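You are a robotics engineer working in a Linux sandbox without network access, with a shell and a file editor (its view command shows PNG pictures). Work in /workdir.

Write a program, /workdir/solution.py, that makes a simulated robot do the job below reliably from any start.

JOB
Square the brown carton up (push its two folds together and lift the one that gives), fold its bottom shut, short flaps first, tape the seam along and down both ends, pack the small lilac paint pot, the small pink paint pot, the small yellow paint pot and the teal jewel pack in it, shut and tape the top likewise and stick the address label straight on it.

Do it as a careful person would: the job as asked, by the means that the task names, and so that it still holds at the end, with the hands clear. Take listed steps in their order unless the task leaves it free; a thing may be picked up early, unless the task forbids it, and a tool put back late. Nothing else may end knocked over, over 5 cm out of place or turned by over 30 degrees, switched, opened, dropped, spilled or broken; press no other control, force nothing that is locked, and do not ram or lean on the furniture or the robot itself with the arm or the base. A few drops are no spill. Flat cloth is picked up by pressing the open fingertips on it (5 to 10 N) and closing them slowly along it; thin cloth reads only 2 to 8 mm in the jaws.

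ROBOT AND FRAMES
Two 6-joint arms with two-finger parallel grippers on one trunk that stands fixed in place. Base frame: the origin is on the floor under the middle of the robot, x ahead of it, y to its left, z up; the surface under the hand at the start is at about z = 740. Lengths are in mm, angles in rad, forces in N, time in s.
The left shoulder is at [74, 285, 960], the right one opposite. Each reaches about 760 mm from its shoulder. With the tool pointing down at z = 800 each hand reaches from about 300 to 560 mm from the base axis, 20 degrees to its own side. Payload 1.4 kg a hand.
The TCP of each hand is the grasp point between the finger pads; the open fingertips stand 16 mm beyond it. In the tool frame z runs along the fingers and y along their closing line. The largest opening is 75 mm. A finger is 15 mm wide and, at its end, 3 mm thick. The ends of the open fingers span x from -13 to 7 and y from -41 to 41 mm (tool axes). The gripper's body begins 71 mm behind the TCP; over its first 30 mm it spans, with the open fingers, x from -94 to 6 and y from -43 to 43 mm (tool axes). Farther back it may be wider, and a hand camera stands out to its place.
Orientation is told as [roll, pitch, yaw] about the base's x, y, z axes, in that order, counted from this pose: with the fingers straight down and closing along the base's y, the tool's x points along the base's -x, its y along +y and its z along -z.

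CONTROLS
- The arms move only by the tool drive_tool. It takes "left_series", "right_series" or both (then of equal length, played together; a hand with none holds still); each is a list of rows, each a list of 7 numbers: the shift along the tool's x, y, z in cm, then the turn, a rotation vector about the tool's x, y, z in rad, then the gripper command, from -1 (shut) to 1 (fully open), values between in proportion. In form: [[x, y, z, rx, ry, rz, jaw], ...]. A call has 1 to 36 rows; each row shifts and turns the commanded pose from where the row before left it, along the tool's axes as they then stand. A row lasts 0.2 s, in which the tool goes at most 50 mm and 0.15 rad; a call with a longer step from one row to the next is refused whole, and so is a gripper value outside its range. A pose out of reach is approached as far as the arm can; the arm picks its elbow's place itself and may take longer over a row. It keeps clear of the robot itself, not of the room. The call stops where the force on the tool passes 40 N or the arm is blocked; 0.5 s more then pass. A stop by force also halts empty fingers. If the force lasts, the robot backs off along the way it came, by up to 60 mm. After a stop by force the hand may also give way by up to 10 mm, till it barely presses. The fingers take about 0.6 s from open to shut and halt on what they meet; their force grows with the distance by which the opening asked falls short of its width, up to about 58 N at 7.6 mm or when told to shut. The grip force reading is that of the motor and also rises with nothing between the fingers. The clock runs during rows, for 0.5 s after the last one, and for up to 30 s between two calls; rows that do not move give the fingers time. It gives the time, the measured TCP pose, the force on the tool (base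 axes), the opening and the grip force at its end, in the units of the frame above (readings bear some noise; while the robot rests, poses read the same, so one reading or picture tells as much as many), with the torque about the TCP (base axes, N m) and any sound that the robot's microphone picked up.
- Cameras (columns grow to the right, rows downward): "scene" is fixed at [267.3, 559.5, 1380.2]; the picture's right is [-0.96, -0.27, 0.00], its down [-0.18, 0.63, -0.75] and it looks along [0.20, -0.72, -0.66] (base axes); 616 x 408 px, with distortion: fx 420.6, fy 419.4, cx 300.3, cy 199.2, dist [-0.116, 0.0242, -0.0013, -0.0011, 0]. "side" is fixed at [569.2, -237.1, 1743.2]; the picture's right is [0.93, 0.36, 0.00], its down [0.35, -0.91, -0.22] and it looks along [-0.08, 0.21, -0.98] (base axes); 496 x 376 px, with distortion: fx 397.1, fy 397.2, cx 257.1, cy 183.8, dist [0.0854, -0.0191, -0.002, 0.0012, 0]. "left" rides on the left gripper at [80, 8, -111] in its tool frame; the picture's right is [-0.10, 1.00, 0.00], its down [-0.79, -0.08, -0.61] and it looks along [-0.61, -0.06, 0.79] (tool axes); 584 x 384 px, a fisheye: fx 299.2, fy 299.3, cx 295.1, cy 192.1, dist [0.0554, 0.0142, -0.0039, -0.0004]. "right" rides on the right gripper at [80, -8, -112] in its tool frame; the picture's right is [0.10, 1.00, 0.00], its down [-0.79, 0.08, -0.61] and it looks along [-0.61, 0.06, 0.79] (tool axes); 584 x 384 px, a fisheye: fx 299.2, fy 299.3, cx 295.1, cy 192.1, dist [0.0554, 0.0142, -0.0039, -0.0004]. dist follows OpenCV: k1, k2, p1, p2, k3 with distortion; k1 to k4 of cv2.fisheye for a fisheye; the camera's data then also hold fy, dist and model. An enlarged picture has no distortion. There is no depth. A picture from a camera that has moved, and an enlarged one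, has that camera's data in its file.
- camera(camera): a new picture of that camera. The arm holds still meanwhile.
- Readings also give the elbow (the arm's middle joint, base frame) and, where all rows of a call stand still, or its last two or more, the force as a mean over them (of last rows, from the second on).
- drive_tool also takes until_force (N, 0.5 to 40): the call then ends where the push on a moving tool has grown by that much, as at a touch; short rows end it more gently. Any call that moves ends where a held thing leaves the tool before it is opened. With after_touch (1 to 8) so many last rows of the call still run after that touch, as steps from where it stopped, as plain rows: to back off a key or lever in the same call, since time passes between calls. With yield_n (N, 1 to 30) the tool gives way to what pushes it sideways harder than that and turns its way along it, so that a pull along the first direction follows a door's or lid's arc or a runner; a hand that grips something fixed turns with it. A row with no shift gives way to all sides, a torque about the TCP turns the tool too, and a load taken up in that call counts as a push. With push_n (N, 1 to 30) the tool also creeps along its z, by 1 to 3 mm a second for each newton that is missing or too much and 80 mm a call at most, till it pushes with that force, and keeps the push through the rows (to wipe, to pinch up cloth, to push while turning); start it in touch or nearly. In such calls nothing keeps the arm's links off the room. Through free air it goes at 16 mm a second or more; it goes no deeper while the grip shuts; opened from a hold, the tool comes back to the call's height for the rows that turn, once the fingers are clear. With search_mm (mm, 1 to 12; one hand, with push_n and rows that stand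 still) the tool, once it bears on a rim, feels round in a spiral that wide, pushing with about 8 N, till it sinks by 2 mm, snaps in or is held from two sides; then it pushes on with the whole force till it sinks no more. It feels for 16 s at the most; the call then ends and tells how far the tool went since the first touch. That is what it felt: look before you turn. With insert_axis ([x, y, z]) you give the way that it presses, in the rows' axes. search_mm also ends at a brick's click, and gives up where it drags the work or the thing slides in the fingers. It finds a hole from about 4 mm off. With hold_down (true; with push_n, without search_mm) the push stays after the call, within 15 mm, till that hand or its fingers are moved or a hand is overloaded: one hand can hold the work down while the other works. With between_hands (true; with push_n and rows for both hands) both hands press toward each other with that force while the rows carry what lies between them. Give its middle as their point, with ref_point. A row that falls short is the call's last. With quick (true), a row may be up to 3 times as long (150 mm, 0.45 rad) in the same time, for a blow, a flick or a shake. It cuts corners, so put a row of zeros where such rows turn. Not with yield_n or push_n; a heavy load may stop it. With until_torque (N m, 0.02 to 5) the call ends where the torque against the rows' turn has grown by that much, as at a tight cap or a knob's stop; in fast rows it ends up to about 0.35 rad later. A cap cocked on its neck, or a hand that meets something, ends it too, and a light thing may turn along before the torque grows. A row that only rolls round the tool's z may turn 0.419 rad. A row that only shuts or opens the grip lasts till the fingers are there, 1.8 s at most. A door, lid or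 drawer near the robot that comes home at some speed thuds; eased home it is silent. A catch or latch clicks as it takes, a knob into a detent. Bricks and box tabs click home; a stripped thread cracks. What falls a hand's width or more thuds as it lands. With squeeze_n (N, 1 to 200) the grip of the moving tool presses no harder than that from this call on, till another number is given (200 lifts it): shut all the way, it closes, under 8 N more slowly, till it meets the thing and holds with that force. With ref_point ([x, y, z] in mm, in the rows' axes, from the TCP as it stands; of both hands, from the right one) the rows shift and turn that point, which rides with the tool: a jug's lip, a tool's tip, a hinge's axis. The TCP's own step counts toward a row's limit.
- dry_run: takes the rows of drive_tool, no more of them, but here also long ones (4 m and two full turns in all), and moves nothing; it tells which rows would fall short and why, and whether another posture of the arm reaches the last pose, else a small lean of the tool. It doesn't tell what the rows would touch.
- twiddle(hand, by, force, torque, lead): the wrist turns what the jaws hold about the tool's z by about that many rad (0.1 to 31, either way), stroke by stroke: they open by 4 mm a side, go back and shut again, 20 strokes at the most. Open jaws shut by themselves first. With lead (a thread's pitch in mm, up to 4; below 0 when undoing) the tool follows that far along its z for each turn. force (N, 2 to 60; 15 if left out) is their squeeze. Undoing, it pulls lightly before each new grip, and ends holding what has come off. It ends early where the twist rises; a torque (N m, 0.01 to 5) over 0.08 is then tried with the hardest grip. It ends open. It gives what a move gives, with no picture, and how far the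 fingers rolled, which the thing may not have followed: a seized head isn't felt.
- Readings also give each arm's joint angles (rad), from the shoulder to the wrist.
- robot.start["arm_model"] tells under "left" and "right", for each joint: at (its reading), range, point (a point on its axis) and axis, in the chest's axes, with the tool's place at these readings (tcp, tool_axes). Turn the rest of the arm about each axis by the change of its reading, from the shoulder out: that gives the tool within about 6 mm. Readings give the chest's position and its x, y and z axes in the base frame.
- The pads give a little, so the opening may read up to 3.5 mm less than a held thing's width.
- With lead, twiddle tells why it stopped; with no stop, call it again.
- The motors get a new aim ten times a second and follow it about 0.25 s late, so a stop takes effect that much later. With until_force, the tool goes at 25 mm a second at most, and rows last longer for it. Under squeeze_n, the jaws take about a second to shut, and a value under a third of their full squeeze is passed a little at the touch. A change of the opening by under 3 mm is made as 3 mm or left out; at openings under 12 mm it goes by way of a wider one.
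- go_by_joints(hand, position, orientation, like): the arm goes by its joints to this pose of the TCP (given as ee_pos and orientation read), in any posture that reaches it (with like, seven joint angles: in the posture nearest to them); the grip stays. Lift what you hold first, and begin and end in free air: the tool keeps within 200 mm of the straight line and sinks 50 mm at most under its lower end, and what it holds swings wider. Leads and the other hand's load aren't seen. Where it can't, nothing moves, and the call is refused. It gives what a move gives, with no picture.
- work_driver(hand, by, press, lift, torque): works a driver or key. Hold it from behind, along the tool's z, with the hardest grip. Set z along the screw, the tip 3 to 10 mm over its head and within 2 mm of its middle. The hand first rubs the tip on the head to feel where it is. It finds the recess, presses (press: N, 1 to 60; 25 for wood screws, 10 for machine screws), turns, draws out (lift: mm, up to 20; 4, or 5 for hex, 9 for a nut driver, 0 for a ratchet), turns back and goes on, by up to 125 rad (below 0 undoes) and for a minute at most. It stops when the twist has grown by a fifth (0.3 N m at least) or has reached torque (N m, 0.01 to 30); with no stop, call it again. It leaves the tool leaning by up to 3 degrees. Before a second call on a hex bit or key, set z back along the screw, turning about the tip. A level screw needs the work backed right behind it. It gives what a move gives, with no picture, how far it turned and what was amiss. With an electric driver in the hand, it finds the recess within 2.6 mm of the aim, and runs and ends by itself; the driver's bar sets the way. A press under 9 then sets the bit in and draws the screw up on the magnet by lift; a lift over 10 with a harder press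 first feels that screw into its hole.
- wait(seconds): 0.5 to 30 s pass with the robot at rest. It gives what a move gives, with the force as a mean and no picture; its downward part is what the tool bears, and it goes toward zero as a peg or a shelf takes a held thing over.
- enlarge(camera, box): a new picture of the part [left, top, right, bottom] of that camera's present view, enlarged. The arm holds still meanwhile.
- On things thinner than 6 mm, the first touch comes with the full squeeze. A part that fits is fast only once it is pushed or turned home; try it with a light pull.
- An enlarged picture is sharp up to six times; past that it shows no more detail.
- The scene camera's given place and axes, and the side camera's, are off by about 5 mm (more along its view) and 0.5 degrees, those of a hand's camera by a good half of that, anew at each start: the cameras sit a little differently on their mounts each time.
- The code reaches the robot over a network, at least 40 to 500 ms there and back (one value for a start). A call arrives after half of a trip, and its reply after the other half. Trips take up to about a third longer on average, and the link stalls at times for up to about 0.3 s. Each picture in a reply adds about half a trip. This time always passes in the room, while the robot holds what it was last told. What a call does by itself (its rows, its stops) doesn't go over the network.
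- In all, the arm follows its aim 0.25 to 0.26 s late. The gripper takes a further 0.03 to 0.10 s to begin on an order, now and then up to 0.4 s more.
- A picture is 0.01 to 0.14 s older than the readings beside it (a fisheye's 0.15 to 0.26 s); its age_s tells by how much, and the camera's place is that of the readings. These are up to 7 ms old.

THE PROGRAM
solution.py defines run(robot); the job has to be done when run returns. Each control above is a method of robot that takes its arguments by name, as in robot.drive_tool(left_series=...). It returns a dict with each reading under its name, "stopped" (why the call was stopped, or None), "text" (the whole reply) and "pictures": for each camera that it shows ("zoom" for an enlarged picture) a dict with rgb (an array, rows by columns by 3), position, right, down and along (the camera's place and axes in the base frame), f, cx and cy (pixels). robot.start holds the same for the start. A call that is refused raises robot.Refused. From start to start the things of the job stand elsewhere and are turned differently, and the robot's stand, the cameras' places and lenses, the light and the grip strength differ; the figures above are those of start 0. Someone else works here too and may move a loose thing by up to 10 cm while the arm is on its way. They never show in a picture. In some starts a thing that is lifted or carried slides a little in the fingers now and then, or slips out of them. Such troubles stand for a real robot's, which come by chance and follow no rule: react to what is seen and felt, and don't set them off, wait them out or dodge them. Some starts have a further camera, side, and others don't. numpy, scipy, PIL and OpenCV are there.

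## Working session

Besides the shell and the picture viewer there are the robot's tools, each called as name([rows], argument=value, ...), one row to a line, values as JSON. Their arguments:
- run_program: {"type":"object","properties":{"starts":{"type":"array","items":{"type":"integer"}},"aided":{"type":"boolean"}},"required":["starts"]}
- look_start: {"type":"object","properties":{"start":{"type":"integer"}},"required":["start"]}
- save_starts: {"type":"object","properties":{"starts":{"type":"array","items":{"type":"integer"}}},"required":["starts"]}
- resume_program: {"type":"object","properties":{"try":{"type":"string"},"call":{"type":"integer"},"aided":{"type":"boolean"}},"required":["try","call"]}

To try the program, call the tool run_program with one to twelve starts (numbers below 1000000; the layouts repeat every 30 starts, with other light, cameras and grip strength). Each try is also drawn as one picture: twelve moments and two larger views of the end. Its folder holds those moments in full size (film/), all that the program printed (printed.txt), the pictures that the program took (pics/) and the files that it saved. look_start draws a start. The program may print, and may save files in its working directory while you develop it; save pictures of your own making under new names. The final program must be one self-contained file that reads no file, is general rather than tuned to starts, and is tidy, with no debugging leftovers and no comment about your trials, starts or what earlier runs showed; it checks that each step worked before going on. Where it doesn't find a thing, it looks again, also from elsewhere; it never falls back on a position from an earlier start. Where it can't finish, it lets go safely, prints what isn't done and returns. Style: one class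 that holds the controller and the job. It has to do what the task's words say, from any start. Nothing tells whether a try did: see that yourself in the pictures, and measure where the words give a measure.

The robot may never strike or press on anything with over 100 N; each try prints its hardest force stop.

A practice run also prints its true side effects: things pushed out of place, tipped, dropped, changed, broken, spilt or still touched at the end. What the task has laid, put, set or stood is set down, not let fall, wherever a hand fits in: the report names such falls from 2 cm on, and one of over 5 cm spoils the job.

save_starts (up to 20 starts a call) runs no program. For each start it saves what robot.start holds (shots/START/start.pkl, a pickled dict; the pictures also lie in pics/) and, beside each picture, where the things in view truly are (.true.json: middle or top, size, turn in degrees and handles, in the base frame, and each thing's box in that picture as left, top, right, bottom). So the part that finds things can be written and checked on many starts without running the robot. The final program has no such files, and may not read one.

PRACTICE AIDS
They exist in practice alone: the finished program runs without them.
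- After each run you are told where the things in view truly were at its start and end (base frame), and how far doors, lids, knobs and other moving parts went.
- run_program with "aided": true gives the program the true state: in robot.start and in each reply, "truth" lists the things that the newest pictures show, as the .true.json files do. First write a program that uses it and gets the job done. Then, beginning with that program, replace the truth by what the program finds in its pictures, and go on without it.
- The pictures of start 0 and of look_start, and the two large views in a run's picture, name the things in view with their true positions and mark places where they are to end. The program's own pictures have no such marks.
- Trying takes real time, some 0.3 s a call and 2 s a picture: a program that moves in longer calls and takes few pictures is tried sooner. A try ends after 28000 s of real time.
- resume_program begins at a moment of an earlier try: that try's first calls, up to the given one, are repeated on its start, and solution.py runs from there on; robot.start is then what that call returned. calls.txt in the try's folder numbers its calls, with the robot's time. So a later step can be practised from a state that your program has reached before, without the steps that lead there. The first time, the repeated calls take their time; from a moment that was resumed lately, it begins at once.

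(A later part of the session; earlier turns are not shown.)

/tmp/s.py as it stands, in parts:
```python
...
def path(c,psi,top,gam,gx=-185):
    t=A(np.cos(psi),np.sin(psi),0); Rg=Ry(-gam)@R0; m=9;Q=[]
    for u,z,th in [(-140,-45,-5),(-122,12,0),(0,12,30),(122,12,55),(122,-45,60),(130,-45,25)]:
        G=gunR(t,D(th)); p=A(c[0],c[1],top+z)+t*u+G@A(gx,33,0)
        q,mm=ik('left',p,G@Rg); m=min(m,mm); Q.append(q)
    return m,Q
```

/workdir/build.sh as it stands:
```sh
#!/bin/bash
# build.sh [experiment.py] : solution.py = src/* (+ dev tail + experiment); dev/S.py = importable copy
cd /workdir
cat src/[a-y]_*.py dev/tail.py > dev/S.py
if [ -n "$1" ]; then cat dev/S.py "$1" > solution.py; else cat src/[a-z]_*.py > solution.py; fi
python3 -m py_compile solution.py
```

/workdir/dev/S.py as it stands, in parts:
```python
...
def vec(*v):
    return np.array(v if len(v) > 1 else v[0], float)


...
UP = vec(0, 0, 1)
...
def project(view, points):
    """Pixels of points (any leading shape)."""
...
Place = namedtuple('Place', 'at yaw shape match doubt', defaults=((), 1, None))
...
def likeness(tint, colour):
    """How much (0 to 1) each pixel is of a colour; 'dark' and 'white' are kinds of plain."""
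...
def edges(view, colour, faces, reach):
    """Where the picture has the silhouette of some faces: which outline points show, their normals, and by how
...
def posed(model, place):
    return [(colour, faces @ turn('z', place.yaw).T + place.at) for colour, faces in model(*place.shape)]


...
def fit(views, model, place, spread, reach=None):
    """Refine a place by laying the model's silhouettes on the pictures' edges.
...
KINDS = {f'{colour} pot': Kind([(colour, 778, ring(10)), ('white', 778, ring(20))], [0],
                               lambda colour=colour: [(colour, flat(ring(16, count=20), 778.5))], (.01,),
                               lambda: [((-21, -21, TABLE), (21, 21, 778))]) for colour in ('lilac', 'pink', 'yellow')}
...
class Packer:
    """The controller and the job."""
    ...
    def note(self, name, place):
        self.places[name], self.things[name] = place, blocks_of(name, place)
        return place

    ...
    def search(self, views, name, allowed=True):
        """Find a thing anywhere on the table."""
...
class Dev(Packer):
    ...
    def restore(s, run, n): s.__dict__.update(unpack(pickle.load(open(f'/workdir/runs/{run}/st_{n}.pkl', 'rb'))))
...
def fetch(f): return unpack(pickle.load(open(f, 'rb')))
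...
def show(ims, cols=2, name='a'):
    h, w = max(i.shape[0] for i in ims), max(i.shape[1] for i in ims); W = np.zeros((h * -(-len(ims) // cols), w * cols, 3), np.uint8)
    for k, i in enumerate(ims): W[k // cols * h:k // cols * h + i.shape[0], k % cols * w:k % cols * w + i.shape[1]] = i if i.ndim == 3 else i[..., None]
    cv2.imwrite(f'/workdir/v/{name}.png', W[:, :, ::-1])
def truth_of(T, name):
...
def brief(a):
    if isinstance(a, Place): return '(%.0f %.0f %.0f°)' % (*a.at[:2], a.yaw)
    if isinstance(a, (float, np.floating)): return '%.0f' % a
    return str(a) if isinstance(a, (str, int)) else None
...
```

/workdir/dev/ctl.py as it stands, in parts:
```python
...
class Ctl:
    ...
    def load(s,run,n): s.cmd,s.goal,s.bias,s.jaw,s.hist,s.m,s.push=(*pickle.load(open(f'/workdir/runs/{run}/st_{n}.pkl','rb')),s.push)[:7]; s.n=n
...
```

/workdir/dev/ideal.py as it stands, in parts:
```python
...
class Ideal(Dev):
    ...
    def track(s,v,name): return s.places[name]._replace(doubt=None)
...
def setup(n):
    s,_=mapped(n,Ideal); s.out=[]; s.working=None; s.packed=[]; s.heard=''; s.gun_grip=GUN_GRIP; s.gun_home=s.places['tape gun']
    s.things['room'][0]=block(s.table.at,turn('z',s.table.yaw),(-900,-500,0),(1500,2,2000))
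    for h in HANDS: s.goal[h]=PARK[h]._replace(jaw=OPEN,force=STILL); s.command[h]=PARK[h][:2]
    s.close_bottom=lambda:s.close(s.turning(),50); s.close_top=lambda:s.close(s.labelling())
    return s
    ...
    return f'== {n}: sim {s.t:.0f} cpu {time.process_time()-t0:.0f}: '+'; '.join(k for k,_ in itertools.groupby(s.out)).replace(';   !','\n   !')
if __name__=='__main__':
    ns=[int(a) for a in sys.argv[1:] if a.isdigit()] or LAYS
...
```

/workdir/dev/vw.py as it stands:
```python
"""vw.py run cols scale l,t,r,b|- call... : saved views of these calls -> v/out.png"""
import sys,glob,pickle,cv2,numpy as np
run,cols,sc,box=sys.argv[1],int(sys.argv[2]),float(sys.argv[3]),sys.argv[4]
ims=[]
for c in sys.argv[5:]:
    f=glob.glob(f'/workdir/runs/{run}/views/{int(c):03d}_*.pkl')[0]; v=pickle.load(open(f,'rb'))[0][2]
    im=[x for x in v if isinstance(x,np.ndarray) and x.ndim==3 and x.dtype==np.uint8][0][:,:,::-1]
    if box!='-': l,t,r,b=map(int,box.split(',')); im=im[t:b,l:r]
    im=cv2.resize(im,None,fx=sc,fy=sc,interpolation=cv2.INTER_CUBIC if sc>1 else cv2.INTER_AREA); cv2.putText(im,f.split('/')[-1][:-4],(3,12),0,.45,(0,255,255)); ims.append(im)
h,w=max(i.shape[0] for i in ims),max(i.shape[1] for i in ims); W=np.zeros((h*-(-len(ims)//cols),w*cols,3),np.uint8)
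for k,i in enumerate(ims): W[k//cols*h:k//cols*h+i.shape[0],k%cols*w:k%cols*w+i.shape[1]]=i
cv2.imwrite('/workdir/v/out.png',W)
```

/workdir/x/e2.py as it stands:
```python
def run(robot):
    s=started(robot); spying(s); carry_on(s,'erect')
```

View /workdir/v/out.png

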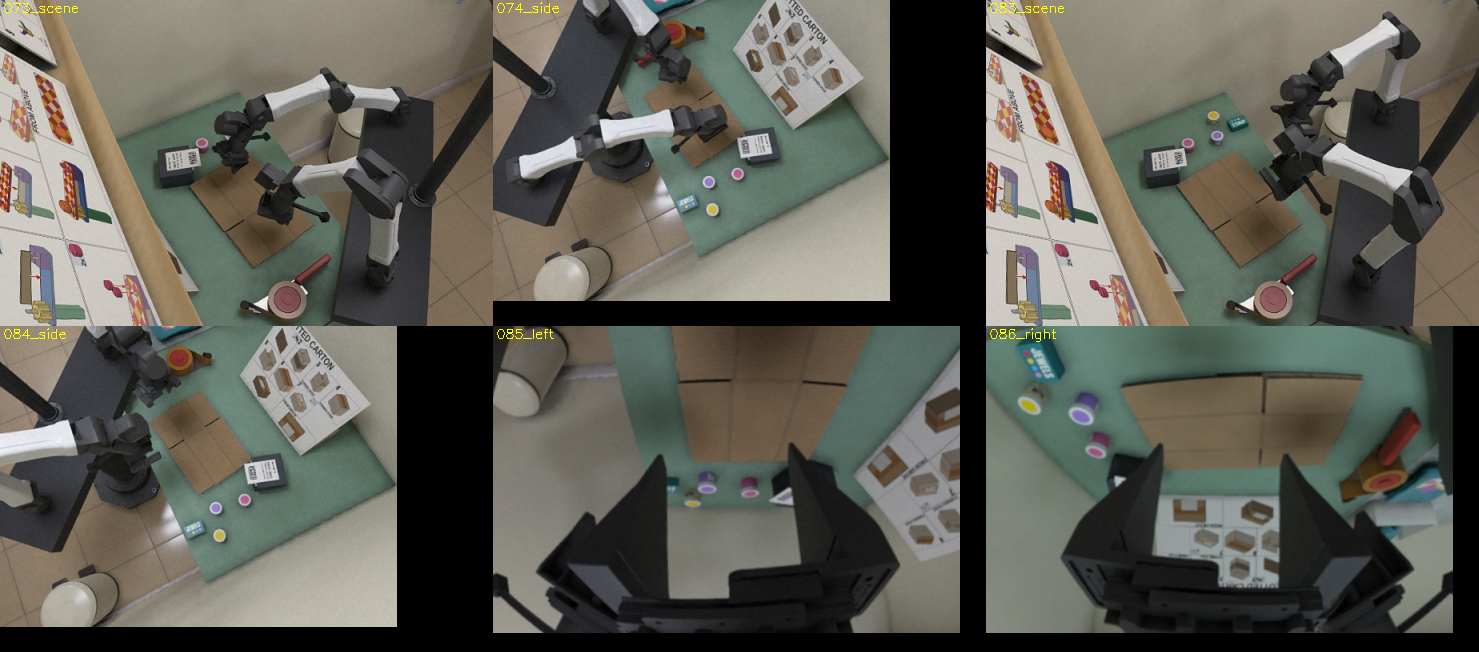

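```bash
cd /workdir; cat src/b_see.py
```

```text
# ---------------------------------------------------------------- finding things

# Log red/green and log blue/green of each colour, counted from the table's, and how far they may be off.
COLOURS = {'green': (0, 0, .11, .09), 'brown': (.42, -.2, .19, .19), 'lilac': (.38, .6, .25, .28),
           'pink': (.88, .48, .32, .24), 'yellow': (.33, -1.5, .25, .8), 'teal': (-.8, .17, .55, .2),
           'red': (1.05, .08, .42, .22), 'plain': (.18, .11, .12, .12)}
MAP_LOW, MAP_STEP, MAP_SIZE = vec(80, -620), 4, (250, 330)
MAP = grid(vec(*MAP_LOW, 0), vec(0, MAP_STEP, 0), vec(MAP_STEP, 0, 0), *MAP_SIZE[::-1])
Place = namedtuple('Place', 'at yaw shape match doubt', defaults=((), 1, None))


def tints(rgb):
    logs = np.log(cv2.GaussianBlur(rgb.astype(np.float32), (0, 0), .6) + 3)
    return np.dstack([logs[..., 0] - logs[..., 1], logs[..., 2] - logs[..., 1], logs[..., 1]])


def table_tint(pictures):
    pixels = np.vstack([tints(rgb)[::4, ::4].reshape(-1, 3) for rgb in pictures])
    return np.median(pixels[(abs(pixels[:, 0] + .25) < .15) & (pixels[:, 1] < -.02) & (pixels[:, 2] > 4)], 0).astype(np.float32)


def likeness(tint, colour):
    """How much (0 to 1) each pixel is of a colour; 'dark' and 'white' are kinds of plain."""
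    if colour in ('dark', 'white'):
        light = np.clip(tint[..., 2] / .3 + 2.5, 0, 1)
        return (1 - light) * likeness(tint * .5 + (.09, .055, 0), 'plain') if colour == 'dark' else light * likeness(tint, 'plain')
    red, blue, by_red, by_blue = COLOURS[colour]
    like = np.clip(2 - 1.5 * np.hypot((tint[..., 0] - red) / by_red, (tint[..., 1] - blue) / by_blue), 0, 1)
    return like if colour not in ('green', 'brown') else like * np.clip(tint[..., 2] / .2 + 7, 0, 1)


def in_view(view, points, pixels):
    inside = (pixels >= 1).all(-1) & (pixels < vec(view.rgb.shape[1::-1]) - 2).all(-1)
    return inside & (unit(points - view.at) @ view.R[:, 2] > .3)


def votes(views, colour, z):
    """A map of the plane at height z: positive where the views show the colour, negative where they show another."""
    points, total, weight = MAP + z * UP, 0, .5
    for view in views:
        pixels = project(view, points)
        tint, seen = lookup(view.tint, pixels), in_view(view, points, pixels)
        like = likeness(tint, colour)
        other = np.maximum(likeness(tint, 'green'), .4 * (1 - likeness(tint, 'dark'))) * (1 - like)
        total, weight = total + seen * (like - other), weight + seen * (like + other)
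    return (total / weight).astype(np.float32)


def scout(views, marks, yaws, allowed):
    """The likeliest places for a pattern of (colour, height, points) among the allowed cells of the map."""
    maps = [np.pad(votes(views, colour, z), 100, constant_values=-1) for colour, z, _ in marks]
    scores = np.zeros((len(yaws), *MAP_SIZE), np.float32)
    for yaw, score in zip(yaws, scores):
        for plane, (_, _, points) in zip(maps, marks):
            for i, j in (vec(points) @ turn('z', yaw)[:2, :2].T / MAP_STEP + 100.5).astype(int):
                score += plane[i:i + MAP_SIZE[0], j:j + MAP_SIZE[1]] / len(points) / len(marks)
    best = np.where(allowed, scores.max(0), -1)
    for _ in range(3):
        cell = np.unravel_index(best.argmax(), MAP_SIZE)
        yield Place(MAP[cell], yaws[scores[:, cell[0], cell[1]].argmax()], (), best[cell])
        best[norm(MAP - MAP[cell]) < 70] = -1


def outline(faces):
    """Points all round each face (faces by points by 3)."""
    count = max(1, 40 // faces.shape[1])
    shares = ((np.arange(count) + .5) / count)[:, None]
    sides = faces[:, :, None] + (np.roll(faces, -1, 1) - faces)[:, :, None] * shares
    return sides.reshape(len(faces), -1, 3)


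def edges(view, colour, faces, reach):
    """Where the picture has the silhouette of some faces: which outline points show, their normals, and by how
    many pixels the edge lies outside of each (nan where there is none)."""
    points, corners = outline(faces), project(view, faces)
    pixels, count = project(view, points), points.shape[1] // faces.shape[1]
    along = (project(view, points + np.repeat(np.roll(faces, -1, 1) - faces, count, 1) * .01) - pixels) * 100 / count
    spaced = np.diff((np.cumsum(norm(along), 1) / 4).astype(int), axis=1, prepend=0) > 0
    mask = np.zeros(view.rgb.shape[:2], np.uint8)
    for ends, sides in zip(corners, pixels.reshape(*corners.shape[:2], count, 2)):
        ring = np.concatenate([ends[:, None], sides], 1).reshape(-1, 2)
        cv2.fillPoly(mask, [np.round(ring * 8).astype(np.int32)], 1, shift=3)
    mask = cv2.morphologyEx(mask, cv2.MORPH_CLOSE, disc(3))
    normals = unit(along + 1e-9)[..., ::-1] * (1, -1)
    side = (lookup(mask, pixels - 2.5 * normals, cv2.INTER_NEAREST).astype(int)
            - lookup(mask, pixels + 2.5 * normals, cv2.INTER_NEAREST))
    shown = spaced & (side != 0) & in_view(view, points, pixels + 4 * normals) & in_view(view, points, pixels - 4 * normals)
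    normals = (normals * side[..., None])[shown]
    if not shown.any():
        return shown, normals, np.zeros(0)
    steps = np.arange(-reach - 3, reach + 4)
    line = pixels[shown][:, None] + normals[:, None] * steps[:, None]
    tint = lookup(view.tint, line)
    like = likeness(tint, colour)
    hidden = likeness(tint, 'dark') * (colour != 'white') + ~in_view(view, points[shown][:, None], line)
    window = np.lib.stride_tricks.sliding_window_view(like, 7, 1)
    drop = (window[..., :3].sum(-1) - window[..., 4:].sum(-1)) / 3
    best = (drop - .3 * abs(steps[3:-3]) / reach).argmax(1)
    rows = np.arange(len(best))
    rgb = lookup(view.rgb, line)[rows[:, None], best[:, None] + np.arange(7)].astype(float)
    change = (np.diff(rgb, axis=1) * (rgb[:, 5:] - rgb[:, :2]).mean(1, keepdims=True)).sum(-1).clip(0) ** 2 + 1e-6
    offsets = steps[best] + change @ (np.arange(6) + .5) / change.sum(1)
    offsets[(drop[rows, best] < .4) | (hidden[rows, best + 5] + hidden[rows, best + 6] > .6)] = np.nan
    clear = hidden[:, reach:reach + 7].sum(1) < 1
    if colour != 'white':
        clear &= likeness(tint[:, :reach + 2], 'white').mean(1) < .7
    shown[shown] = clear
    return shown, normals[clear], offsets[clear]


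def nudged(place, step):
    """A place moved by a step in x, y, yaw and the numbers of its shape."""
    return place._replace(at=place.at + vec(*step[:2], 0), yaw=place.yaw + step[2], shape=vec(place.shape) + step[3:])


def posed(model, place):
    return [(colour, faces @ turn('z', place.yaw).T + place.at) for colour, faces in model(*place.shape)]


def edge_terms(views, model, place, reach):
    """Weighted equations from the edges within reach (mm) of a model's silhouettes: their slopes by the place and
    by their view's pose, their offsets and their views; last, the share of the outline that lies on edges."""
    count = 3 + len(place.shape)
    rows, misses = [np.zeros((0, count + 8))], [np.full(1, np.nan)]
    others = [posed(model, nudged(place, step)) for step in np.eye(count) * .01]
    for k, (colour, faces) in enumerate(posed(model, place)):
        points = outline(faces)
        moves = vec([outline(other[k][1]) - points for other in others]) * 100
        for index, view in enumerate(views):
            scale = view.f[0] / norm(points.mean((0, 1)) - view.at)
            pixels = int(np.clip(reach * scale, 2, 24))
            shown, normals, offsets = edges(view, colour, faces, pixels)
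            found = np.isfinite(offsets)
            misses.append(offsets / max(1, 1.5 * scale))
            if found.any():
                at, offsets = points[shown][found], offsets[found]
                shifted = project(view, at + np.eye(3)[:, None] * .1) - project(view, at)
                slope = (shifted * normals[found]).sum(-1).T * 10
                weight = 1 / np.sqrt((1 + (3 * offsets / pixels) ** 2) * (1 + len(at) / 20)) / max(1, pixels / 4)
                terms = np.c_[(moves[:, shown][:, found] * slope).sum(-1).T, -slope, np.cross(slope, at - view.at), offsets]
                rows.append(np.c_[terms * weight[:, None], np.full(len(at), index)])
    rows = np.vstack(rows)
    return rows[:, :count], rows[:, count:-2], rows[:, -2], rows[:, -1].astype(int), np.mean(abs(np.concatenate(misses)) < 2)


def fit(views, model, place, spread, reach=None):
    """Refine a place by laying the model's silhouettes on the pictures' edges.

    model(*shape) gives (colour, faces) pairs in the thing's frame; spread is how far x and y, the yaw and each
    number of the shape may be off.
    """
    spread, moved = vec(spread[0], *spread), 0
    for share in (1, 1, .7, .5, .35, .25, 0, 0):
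        own, _, offsets, _, match = edge_terms(views, model, place, max(3, (reach or 1.5 * spread[0]) * share))
        doubt = np.linalg.inv(own.T @ own + np.diag(spread ** -2))
        step = doubt @ (own.T @ offsets - moved / spread ** 2)
        place, moved = nudged(place, step), moved + step
    return place._replace(match=match, doubt=np.sqrt(np.diag(doubt)))


def ring(radius, x=0, y=0, count=12):
    angles = np.arange(count) * 2 * math.pi / count
    return np.c_[x + radius * np.cos(angles), y + radius * np.sin(angles)]


def lattice(xs, ys):
    return vec(list(itertools.product(xs, ys)))


def flat(points, z):
    return np.c_[points, np.full(len(points), z)][None]


def slab(x0, x1, y0, y1, low, high):
    """The faces of a box."""
    plan = [(x0, y0), (x1, y0), (x1, y1), (x0, y1)]
    sides = [[(*a, low), (*b, low), (*b, high), (*a, high)] for a, b in zip(plan, plan[1:] + plan[:1])]
    return np.vstack([flat(plan, high), sides])


LENGTH, WIDTH, HEIGHT, FLAP, BOARD = 220, 150, 101, 76, 3.5      # the carton's inside, and its flaps
RIM = {'bottom': TABLE + FLAP + HEIGHT, 'top': TABLE + 2 + HEIGHT}      # of the long flaps' hinges, by the end that is up


def walls(opening):
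    """For each wall of the carton's cross-section, a long one first: its ends and its outward normal."""
    along, across = vec(LENGTH, 0, 0), WIDTH * heading(180 - opening)
    corners = -along / 2 + vec([0 * along, along, along + across, across])
    return [(a, b, np.cross(unit(b - a), UP)) for a, b in zip(corners, np.roll(corners, -1, 0))]


def lying_carton(opening):
    """x runs from the middle of the wall that it lies on toward the fold that stays down."""
    depth = (HEIGHT / 2 + FLAP) * UP
    faces = vec([vec([a - depth, b - depth, b + depth, a + depth]) + out * BOARD for a, b, out in walls(opening)])
    return [('brown', faces[..., [0, 2, 1]] + UP * (TABLE + BOARD + .8))]


def standing_carton(rim, opening, *flaps):
    """The flaps at the upper end, in the order: right, far, left, near, as seen along x."""
    faces = []
    for k, ((a, b, out), angle) in enumerate(zip(walls(opening), flaps)):
        hinge, slot = UP * (rim - 4 * (k % 2)), unit(b - a) * 2
        tip = hinge + FLAP * (UP * math.cos(deg(angle)) - out * math.sin(deg(angle)))
        faces += [vec([a + UP * TABLE, b + UP * TABLE, b + hinge, a + hinge]) + out * BOARD,
                  vec([a + slot + hinge, b - slot + hinge, b - slot + tip, a + slot + tip]) + out * BOARD * .7]
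    return [('brown', vec(faces) - WIDTH / 2 * heading(180 - opening))]


def lying_blocks(opening):
    shift, rise = WIDTH * heading(180 - opening)[:2]
    return [((min(shift, 0) - 114, -127, TABLE), (max(shift, 0) + 114, 127, TABLE + 9 + rise))]


def standing_blocks(rim, opening, *flaps):
    shear, long, short = abs(heading(opening)[0]) * WIDTH / 2, heading(min(flaps[::2])), heading(min(flaps[1::2]))
    x, y = 114 + shear + FLAP * max(0, -short[1]), 79 + FLAP * max(0, -long[1])
    return [((-x, -y, TABLE), (x, y, rim + 2 + FLAP * max(0, long[0], short[0])))]


# For each kind of thing: its pattern, the yaws to try, its model, how far its yaw and shape may be off from one
# look to the next, and the blocks (low, high) that it fills.
Kind = namedtuple('Kind', 'marks yaws model spread blocks')
KINDS = {f'{colour} pot': Kind([(colour, 778, ring(10)), ('white', 778, ring(20))], [0],
                               lambda colour=colour: [(colour, flat(ring(16, count=20), 778.5))], (.01,),
                               lambda: [((-21, -21, TABLE), (21, 21, 778))]) for colour in ('lilac', 'pink', 'yellow')}
KINDS['jewel pack'] = Kind(
    [('teal', 766, lattice((-31, 31), (-18, 0, 18))), ('teal', 750, lattice((-28, 0, 28), (-15, 15)))], range(0, 180, 10),
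    lambda: [('teal', slab(-35, 35, -22.5, 22.5, TABLE, 766))], (8,), lambda: [((-35, -23, TABLE), (35, 23, 766))])
KINDS['label'] = Kind(
    [('white', 815, lattice((-52, -25, 0, 25, 52), (-33, 33))),
     ('dark', 815, np.vstack([lattice((-15, 20, 55), (-48, 48)), lattice([70], (-30, 0, 30))]))], range(-60, 80, 6),
    lambda: [('white', flat([(-58, -38.5), (58, -38.5), (58, 38.5), (-58, 38.5)], 815.5))], (4,),
    lambda: [((-36, -60, TABLE), (88, 60, 815)), ((-57, -38, 813), (0, 38, 816))])
KINDS['tape gun'] = Kind(
    [('red', 797, ring(24, -105, 60)), ('red', 772, lattice(range(-285, -170, 20), (28, 38)))], range(-40, 130, 4),
    lambda: [('red', flat(ring(37, -105, 60, 20), 797)), ('red', slab(-293, -164.5, 23.5, 43.5, 752, 786))], (4,),
    lambda: [((-295, 22, TABLE), (-160, 44, 786)), ((-160, 5, TABLE), (-50, 114, 798)), ((-60, -13, TABLE), (13, 50, 795))])
KINDS['blank'] = Kind(
    [('brown', 748, lattice(range(-248, 110, 43), (-114, 0, 114))),
     ('green', TABLE, np.vstack([lattice(range(-248, 110, 43), (-140, 140)), lattice((-275, 125), range(-100, 101, 40))]))],
    range(30, 210, 4), lying_carton, (4, 3), lying_blocks)
KINDS['carton'] = Kind(None, None, standing_carton, (5, .01, 3, 8, 8, 8, 8), standing_blocks)
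KINDS['card'] = Kind(
    [('white', 755, lattice([7], range(-200, 201, 40))), ('white', 960, lattice([150], range(-200, 201, 40))),
     ('green', TABLE, np.vstack([lattice([-12], range(-200, 201, 40)), lattice((0, 20), (-228, 228))]))], range(-40, 90, 3),
    lambda: [('white', vec([[(0, -213, 746), (168, -213, 983), (168, 213, 983), (0, 213, 746)]]))], (4,),
    lambda: [((x - 2, -214, TABLE), (175, 214, TABLE + 6 + (x + 28) * 1.41)) for x in range(0, 168, 28)])


def blocks_of(name, place):
    return [block(place.at, turn('z', place.yaw), *box) for box in KINDS[name].blocks(*place.shape)]


HANDLE, ROLLER = vec(-197, 33, 765), vec(0, 0, 769)      # in the frame of the lying gun
GUN_GRIP = HANDLE - 5 * UP, aim(180, -1)                 # the left hand's pose on it, once it has sagged
GUN_TILTS = 5, 15, 25, -5, 35, -15
FLOOR = TABLE + 2 * BOARD + .5


def held_gun(pitch, rise):
    return [(colour, (faces - HANDLE) @ turn('y', pitch).T + HANDLE + rise * UP) for colour, faces in KINDS['tape gun'].model()]


def cargo_of(name, place, pose):
    """Points all round a thing, in the axes of the tool that holds it."""
    points = shell(blocks_of(name, place))
    return np.c_[(points[:, :3] - pose[0]) @ pose[1], points[:, 3]]


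def gun_cargo(p, R):
    return cargo_of('tape gun', Place(STILL, 0), (p, R))


def hold_of(name, place, pose):
    """The middle of a thing's foot and points all round it, in the axes of the tool that holds it."""
    return (place.at + TABLE * UP - pose[0]) @ pose[1], cargo_of(name, place, pose)


def table_frame(views):
    """The near right corner of the green table top, its yaw and its width."""
    green = cv2.morphologyEx((votes(views, 'green', TABLE) > .5).astype(np.uint8), cv2.MORPH_OPEN, disc(2))
    patches = ndimage.label(green)[0]
    points = MAP_LOW + MAP_STEP * np.argwhere((np.bincount(patches.ravel())[patches] > 600) & (patches > 0))
    if len(points) < 3000:
        raise Trouble('the table is not seen')
    hull = points[spatial.ConvexHull(points).vertices]

    def hugging(yaw):
        own = hull @ turn('z', yaw)[:2, :2]
        return sum(np.ptp(own[own[:, k] < own[:, k].min() + 8, 1 - k]) for k in (0, 1))

    yaws = np.arange(-20, 65, .5)
    scores = vec([hugging(yaw) for yaw in yaws])
    yaw = yaws[scores > scores.max() * .97].mean()
    own = hull @ turn('z', yaw)[:2, :2]
    return Place(turn('z', yaw) @ vec(*own.min(0) - 2, 0), yaw, (np.ptp(own[:, 1]) + 4,))
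```

```bash
cd /workdir; python3 dev/vw.py 079_start4 3 .8 - 555 578 576 597 599 604; tail -5 runs/079_start4/printed.txt | cut -c1-300; python3 - <<'E'
import pickle
for n in ('578_right','599_right','614_right','597_side'):
    v,T=pickle.load(open(f'/workdir/runs/079_start4/views/{n}.pkl','rb'))
    print(n,[ {k:t[k] for k in t if k in('centre','size','yaw','tilt')} for k,t in T.items() if 'jewel' in k])
E
```

```text
saved tape1 363
saved flip 389
saved put 445
saved put 481
FAILED pack Trouble('the jewel pack is not to be seen')
578_right [{'centre': [704.0, -155.0, 753.0], 'size': [70.0, 45.0, 26.0], 'yaw': 127.0, 'tilt': 0}]
599_right [{'centre': [562.0, -194.0, 753.0], 'size': [70.0, 45.0, 26.0], 'yaw': -174.0, 'tilt': 0}]
614_right [{'centre': [562.0, -194.0, 753.0], 'size': [70.0, 45.0, 26.0], 'yaw': -174.0, 'tilt': 0}]
597_side [{'centre': [562.0, -194.0, 753.0], 'size': [70.0, 45.0, 26.0], 'yaw': -174.0, 'tilt': 0}]
```

View /workdir/v/out.png

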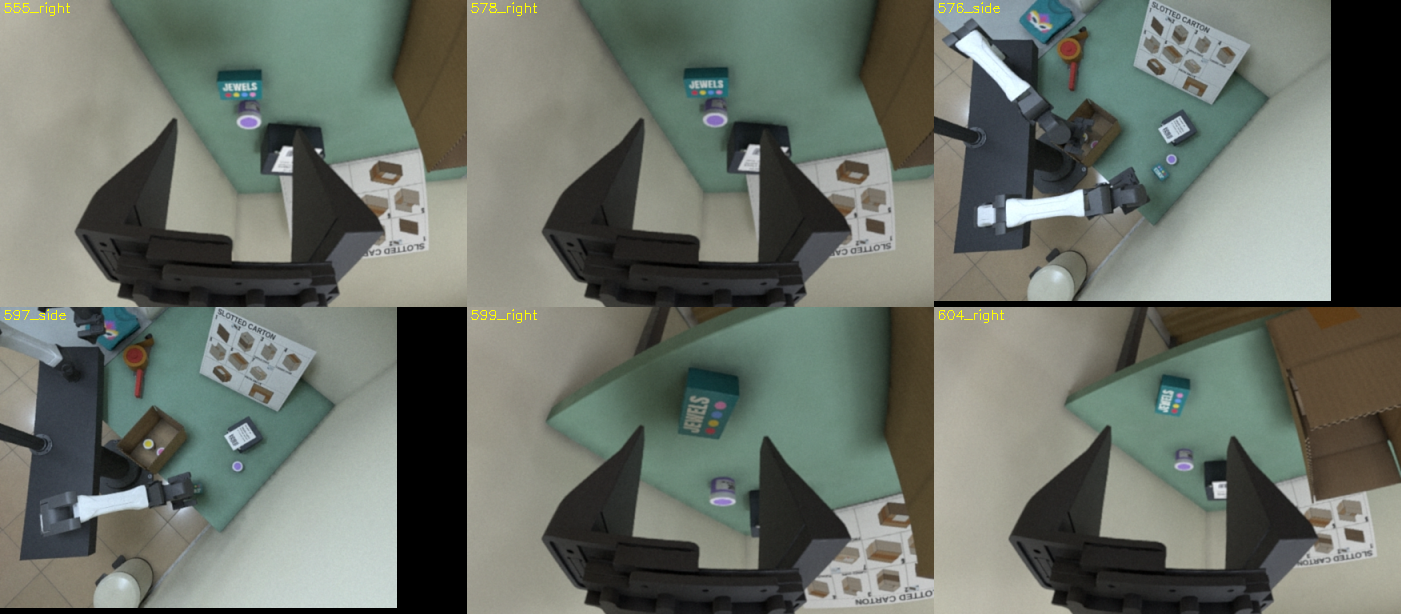

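```bash
cd /workdir; ./build.sh x/e2.py; cd v; cat > t1.py <<'E'
import sys; sys.path.insert(0,'../dev')
from ideal import *
import glob
def views(run,calls): 
    out=[fetch(glob.glob(f'../runs/{run}/views/{c:03d}_*.pkl')[0]) for c in calls]
    T={}; [T.update(o[1]) for o in out]
    return [o[0] for o in out],T
if __name__=='__main__':
  ims=[]
  for calls in ((575,576,577,578),(596,597,598,599),(601,602,603,604)):
    V,T=views('079_start4',calls); t=truth_of(T,'jewel pack'); pl=Place(t[0]*(1,1,0),t[1])
    p=fit(V,KINDS['jewel pack'].model,pl,(6,8)); print(calls,brief(p),'%.2f'%p.match,p.doubt)
    for v in V:
        col,faces=posed(KINDS['jewel pack'].model,p)[0]
        sh,n,off=edges(v,col,faces,4); print('   ',len(off),np.isfinite(off).sum(),(abs(off)<2).sum())
        u=project(v,p.at+750*UP).astype(int)
        if len(off)>5:
            r=50; crop=lambda a:cv2.resize(a[max(u[1]-r,0):u[1]+r,max(u[0]-r,0):u[0]+r],None,fx=2,fy=2)
            ims+=[crop(v.rgb),crop((likeness(v.tint,'teal')*255).astype(np.uint8))]
  show(ims,6)
E
export OMP_NUM_THREADS=1; python3 t1.py
```

```text
(575, 576, 577, 578) (702 -156 127°) 0.54 [0.6 0.5 1.1]
    48 28 27
    48 22 21
    54 0 0
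    78 77 77
(596, 597, 598, 599) (560 -195 -174°) 0.22 [1.2 0.4 0.7]
    20 0 0
    24 0 0
    38 0 0
    98 41 41
(601, 602, 603, 604) (560 -197 -175°) 0.45 [1.  0.5 1. ]
    21 0 0
    35 0 0
    38 0 0
    85 83 78
```

View /workdir/v/a.png

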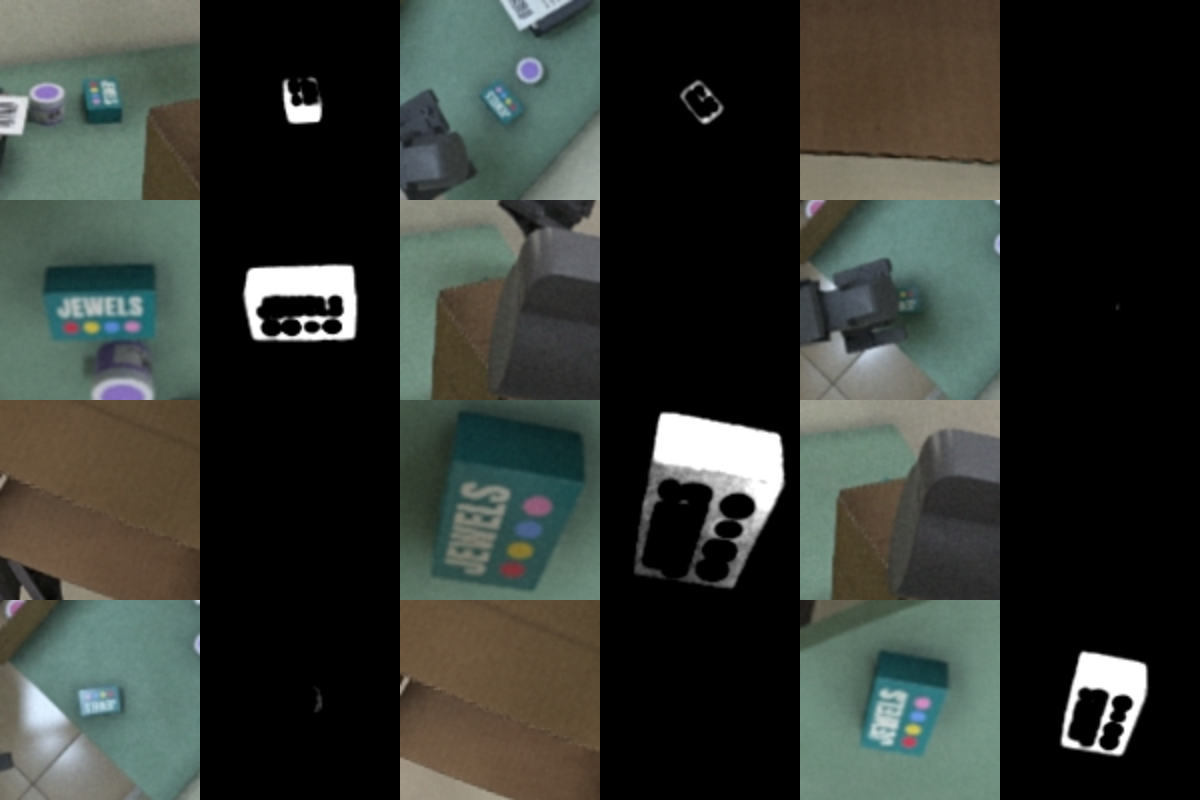

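```bash
cd /workdir/v; cat ../dev/ideal.py | head -90; cat > t2.py <<'E'
from t1 import *
s=setup(6); s.restore('079_start6',30)
for calls in ((83,84,85,86),(89,90,91,92)):
    V,T=views('079_start6',calls); t=truth_of(T,'blank'); print(t)
    p=fit(V,lying_carton,Place(t[0]*(1,1,0),t[1],(2,)),(6,4,3)); print(brief(p),p.shape,'%.2f'%p.match,p.doubt)
    s.note('blank',Place(vec(425,120,0),118,(2,))); t0=time.time(); p=Packer.track(s,V,'blank'); print(p and (brief(p),p.shape,p.match),time.time()-t0)
    t0=time.time(); p=s.search(V,'blank'); print(p and (brief(p),p.shape,p.match),time.time()-t0)
E
export OMP_NUM_THREADS=1; ls ../runs/079_start6/*.pkl; python3 t2.py
```

```text
"""python3 ../dev/ideal.py [layouts] [-v] : the whole job with an ideal robot; reports reach and clearance problems"""
from see1 import *
import see1, io
def _fit(views,model,place,spread,reach=None):
    f=sys._getframe(1).f_code.co_name
    return place._replace(match=0 if f=='peel' else 1-.01*(len(place.shape)==6 and (place.shape[2]==5)+(place.shape[4]==5))-(len(place.shape)==2 and place.shape[0]!=0)*.1)
import S as SS
SS.fit=_fit
class Ideal(Dev):
    verbose=None; t=0
    def call(s,control,**k):
        s.t+=k.get('seconds',.3); s.reply=dict(s.reply,t=s.t); return s.reply
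    def pose(s,h): return s.goal[h][:2]
    def width(s,h): return s.goal[h].jaw or (21.8 if h=='left' else 43)
    def look(s,n): return make_view(n,s.robot.start['pictures'][n])
    def track(s,v,name): return s.places[name]._replace(doubt=None)
    def settle(s,*h,**k): s.t+=1.2
    def save(s,name=''): pass
    def play(s,plans,**k):
        st=[f.name for f in traceback.extract_stack() if f.filename.endswith('S.py') and f.name not in('move','g','_follow','follow','swing_to','attempt')]
        leg=[f.frame.f_locals['leg'] for f in __import__('inspect').stack(0) if f.function=='_follow']
        free='travel' in st or 'convey' in st; worst={}
        for steps in zip(*plans.values()):
            for h,(c,w,b) in zip(plans,steps): s.command[h],s.goal[h],s.bias[h]=c,w,b
            for h,(c,w,b) in zip(plans,steps):
                q,m=s.solve(h,w); names=['table','chest','shoulder','arm']+[n for n,bs in s.things.items() for _ in bs]; g=s.gaps(h,q,Way(),() if free else ('table',))
                qc=inverse(h,*c)[0]; cb=body(chain(h,qc),w.jaw); o=HANDS[h=='left']; ob=body(chain(o,inverse(o,*s.command[o])[0]),s.goal[o].jaw)
                for n,v in list(zip(names,g))+[('margin',100*m+2),('cmdchest',clearance(cb,CHEST).min()+8),('cmdarm',(spatial.distance.cdist(cb[:,:3],ob[:,:3])-cb[:,3:]-ob[:,3]).min())]:
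                    if v<0 and (free or n not in (s.working,'blank','carton') and not(n=='table' and s.cargo[h] is not None)) and v<worst.get((h,n),0): worst[h,n]=v
        worst={k:v for k,v in worst.items() if v<{'blank':-8,'arm':-17}.get(k[1],-3) or k[1] in('margin','cmdarm','cmdchest')}
        if worst: s.out.append(f' !{[n for n in st if n not in ("travel","approach","position")][-1]}{leg or ""} '+' '.join(f'{h[0]}:{n}{v:.0f}' for (h,n),v in worst.items()))
        s.t+=.2*len(next(iter(plans.values())))+.8; s.heard+='rip snap'; s.reply=dict(s.reply,t=s.t)
    def approach(s,name,*a,**k): s.working=name; return super().approach(name,*a,**k)
    def choose_station(s,name,*a,**k):
        t=time.process_time(); r=Packer.choose_station(s,name,*a,**k); f=[x.name for x in traceback.extract_stack() if x.name not in('g','position','set_up','choose_station')][-1]
        if r[0] is not s.places[name] or r[1]<8 or time.process_time()-t>4: s.out.append(f'{f[-5:]}{brief(r[0])}{r[1]:.0f}'+('' if r[0] is not s.places[name] else ' stay')+(f' cpu{time.process_time()-t:.0f}' if time.process_time()-t>4 else ''))
        return r
    def stage(s,st):
        r=Packer.stage(s,st); s.out.append('%.1f'%r[0]) if r[0]<1 else 0; return r
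    def roller_lag(s): return STILL
    def feel_gun(s): s.hold_gun(vec(-199,33.7,759.5),aim(180,3))
    def relocate(s,name,*a): p=s.places[name]; r=super().relocate(name,*a); s.out.append('reloc '+name.split()[0]+'(%d %d>%d %d)'%(*p.at[:2],*s.places[name].at[:2])); return r
STEPS=[('erect',),('close_bottom',),('flip',),('pack',),('close_top',),('stick_label',),('return_gun',)]
def setup(n):
    s,_=mapped(n,Ideal); s.out=[]; s.working=None; s.packed=[]; s.heard=''; s.gun_grip=GUN_GRIP; s.gun_home=s.places['tape gun']
    s.things['room'][0]=block(s.table.at,turn('z',s.table.yaw),(-900,-500,0),(1500,2,2000))
    for h in HANDS: s.goal[h]=PARK[h]._replace(jaw=OPEN,force=STILL); s.command[h]=PARK[h][:2]
    s.close_bottom=lambda:s.close(s.turning(),50); s.close_top=lambda:s.close(s.labelling())
    return s
def job(n):
    s=setup(n); t0=time.process_time()
    for step in STEPS:
        try: getattr(s,step[0])(*step[1:])
        except Exception as e:
            s.out.append(f'FAILED {step[0]} {e!r} '+str([(f.name,f.lineno) for f in traceback.extract_tb(e.__traceback__) if f.name!='g'][-4:])); break
    return f'== {n}: sim {s.t:.0f} cpu {time.process_time()-t0:.0f}: '+'; '.join(k for k,_ in itertools.groupby(s.out)).replace(';   !','\n   !')
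if __name__=='__main__':
    ns=[int(a) for a in sys.argv[1:] if a.isdigit()] or LAYS
    for r in pmap(job,ns): print(r)
../runs/079_start6/shots.pkl
../runs/079_start6/st_30.pkl
(array([415., 161., 742.]), 142.0)
(409 163 142°) [1.9] 0.94 [0.7 0.6 0.2 0.3]Traceback (most recent call last):
  File "/workdir/v/t2.py", line 6, in <module>
    s.note('blank',Place(vec(425,120,0),118,(2,))); t0=time.time(); p=Packer.track(s,V,'blank'); print(p and (brief(p),p.shape,p.match),time.time()-t0)
                                                                      ~~~~~~~~~~~~^^^^^^^^^^^^^
  File "/workdir/v/../dev/S.py", line 1203, in track
    if not sure(place) and name in ('blank', 'carton'):
           ~~~~^^^^^^^
  File "/workdir/v/../dev/S.py", line 1197, in sure
    return place and place.match > (.3 if name == 'label' else .5) and place.doubt[:2].max() < 1.5
                                                                       ~~~~~~~~~~~^^^^
TypeError: 'NoneType' object is not subscriptable
```

```bash
cd /workdir; for r in 24 4 5; do grep -n "grip \[" runs/079_start$r/log.txt | cut -c1-120; done; ls runs/079_start24/views | grep -E "^(28|32)"| tr '\n' ' '; grep -A14 "> tape_seam" runs/079_start4/log.txt | cut -c1-120 | head -20; python3 dev/vw.py 079_start24 3 1.2 100,0,500,300 285 324; cp v/out.png v/o1.png
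```

```text
188:#287   grip [-199.1   33.7  758.4] turned [ 0.1 -1.9 -0.8] centre err [ 0.9 -4.2  2.3]
200:#326   grip [-200.4   33.9  757.2] turned [ 0.1 -1.2 -1. ] centre err [-0.1 -2.7  0.9]
197:#308   grip [-197.6   34.   760.6] turned [ 0.1  2.8 -0.8] centre err [3.1 0.6 0.4]
205:#340   grip [-199.    33.7  759.4] turned [-0.   3.7  0. ] centre err [ 3.3  0.6 -2.2]
527:#810   grip [-197.6   33.8  759.6] turned [ 0.   3.6 -0.2] centre err [ 4.3  1.4 -1.4]
285_left.pkl 286_scene.pkl 287_side.pkl 324_left.pkl 325_scene.pkl 326_side.pkl 329_scene.pkl #304 t496 >> tape_seam
#308   grip [-197.6   34.   760.6] turned [ 0.1  2.8 -0.8] centre err [3.1 0.6 0.4]
#312 t512 >>> inspect carton
#316   saw carton (424 50 25°) [917.  92.  48.  86.  46.  90.] m0.91
#316 T:  bb=50 fb=48 lb=90 rb=95 None 90
#318   saw carton (424 50 25°) [917.  92.  48.  86.  46.  90.] m0.91
#318 T:  bb=50 fb=48 lb=90 rb=95 ft=2 None 90
#319   leg 1 r err [-4. -4. -2.] F [0. 0. 2.] w0 
#320 T:  bb=50 fb=48 lb=90 rb=95 ft=2 None 90
#322   leg 2 r err [-6.  3. -1.] F [-1.  2. 20.] w0 
#323 T:  bb=88 fb=90 lb=90 rb=94 None 90
#331 note: None heard: rip
#333 note: None heard: rip, rip
#333   leg 5 l err [ 1.  1. -1.] F [-4. -1.  5.] w22 
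#334 T:  bb=90 fb=90 lb=90 rb=94 ([427.0, 48.0, 911.0], -153.0) 90
```

```bash
cd /workdir/v; sed -i 's/^from ideal import \*/from see1 import */' t1.py; cat ../dev/see1.py | head -40; cat > t3.py <<'E'
from t1 import *
for run,calls in (('079_start24',(285,286,287)),('079_start24',(324,325,326)),('079_start4',(306,307,308)),('079_start5',(338,339,340))):
    V,T=views(run,calls); print(run,{k:v for k,v in T['red tape gun'].items() if k not in('name','box','boxes')})
E
python3 t3.py; cd ..; python3 dev/vw.py 079_start24 3 .85 - 285 286 287; cp v/out.png v/o1.png;  python3 dev/vw.py 079_start5 3 .85 - 338 339 340; python3 - <<'E'
import cv2,numpy as np
cv2.imwrite('/workdir/v/out.png',np.vstack([cv2.imread('/workdir/v/o1.png'),cv2.imread('/workdir/v/out.png')]))
E
```

```text
from S import *
import lay,glob
def raw(n): return fetch(sorted(glob.glob(f'/workdir/runs/*_start{n}/shots.pkl'))[-1])
def packer(n,cls=Dev):
    shots,mount,T,fixed=raw(n)
    class R: start=lay.start(n)
    s=cls(R); s.mount=mount; s.T=dict(lay.truth(n),**T); return s,shots
def load(n):
    "bundle-adjusted packer (cached)"
    f=f'/workdir/v/cal{n}.pkl'; s,shots=packer(n)
    if os.path.exists(f): s.__dict__.update(fetch(f)); return s,shots
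    s.calibrate(shots); keep(f[:-4],{k:v for k,v in s.__dict__.items() if k not in('robot','reply')}); return s,shots
def classes(v):
    C=dict(green=(0,140,0),brown=(200,120,40),lilac=(160,100,255),pink=(255,80,200),yellow=(255,255,0),teal=(0,220,220),red=(255,0,0),white=(255,255,255),dark=(60,60,120))
    return np.clip(sum(likeness(v.tint,k)[...,None]*vec(c) for k,c in C.items()),0,255).astype(np.uint8)
def tr(T,name):
    if name=='tape gun':
        t=T['red tape gun']; G=turn('z',t['yaw']); return vec(t['centre'])+G@vec(141.5,-50,0),t['yaw']
    if name=='label': t=T['address label']; return vec(t['centre']),t['yaw']+90
    if name=='blank': t=T['brown carton']; return vec(t['centre']),t['yaw']+180
    t=[v for k,v in T.items() if k.endswith(name.replace(' pot',' paint pot'))][0]; return vec(t['centre']),t['yaw']
def pmap(f,xs):
    import multiprocessing as mp
    with mp.Pool(os.cpu_count()) as p: return p.map(f,xs,1)
LAYS=[int(f.split('start')[1].split('/')[0]) for f in glob.glob('/workdir/runs/*/shots.pkl')]; LAYS=sorted({n for n in LAYS if n<30})
def mapped(n,cls=Dev):
    s,shots=packer(n,cls); s.__dict__.update(fetch(f'/workdir/v/map{n}.pkl')); return s,shots
def overlay(v,model,place,reach=4,zoom=3,pad=12):
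    "crop of a view with model outline (blue) and found edges (yellow)"
    parts=posed(model,place); px=np.vstack([project(v,outline(f)).reshape(-1,2) for _,f in parts]); lo=np.clip(px.min(0)-pad,0,vec(v.rgb.shape[1::-1])-20).astype(int); hi=np.clip(px.max(0)+pad,lo+20,v.rgb.shape[1::-1]).astype(int)
    zoom=min(zoom,420/(hi-lo).max()); im=cv2.resize(v.rgb[lo[1]:hi[1],lo[0]:hi[0]],None,fx=zoom,fy=zoom,interpolation=cv2.INTER_CUBIC); P=lambda p:tuple(((p-lo+.5)*zoom).astype(int))
    for c,f in parts:
        shown,nrm,off=edges(v,c,f,reach)
        for p,k,o in zip(project(v,outline(f))[shown],nrm,off):
            cv2.circle(im,P(p),1,(0,80,255),-1)
            if np.isfinite(o): cv2.circle(im,P(p+k*o),1,(255,255,0),-1)
    return im
def best(views,model,place,cnt):
    by=edge_terms(views,model,place,4)[3]; k=np.bincount(by,minlength=len(views))/vec([norm(v.at-place.at-760*UP) for v in views]); return [views[i] for i in np.argsort(-k)[:cnt]]
def plan_view(s,extra=(),spheres=None,k=2.6,title=''):
079_start24 {'centre': [219.0, -81.0, 1129.0], 'size': [307.0, 125.0, 58.0], 'yaw': -59.0, 'tilt': 94, 'foot_top_z': [973.0, 1284.0], 'handles': [[232.0, -68.0, 1222.0]]}
079_start24 {'centre': [213.0, -88.0, 1134.0], 'size': [307.0, 125.0, 58.0], 'yaw': 106.0, 'tilt': 87, 'foot_top_z': [979.0, 1289.0], 'handles': [[230.0, -85.0, 1228.0]]}
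079_start4 {'centre': [235.0, -41.0, 1135.0], 'size': [307.0, 125.0, 58.0], 'yaw': -13.0, 'tilt': 91, 'foot_top_z': [979.0, 1290.0], 'handles': [[247.0, -32.0, 1229.0]]}
079_start5 {'centre': [209.0, -69.0, 1133.0], 'size': [307.0, 125.0, 58.0], 'yaw': -51.0, 'tilt': 90, 'foot_top_z': [979.0, 1287.0], 'handles': [[224.0, -60.0, 1226.0]]}
```

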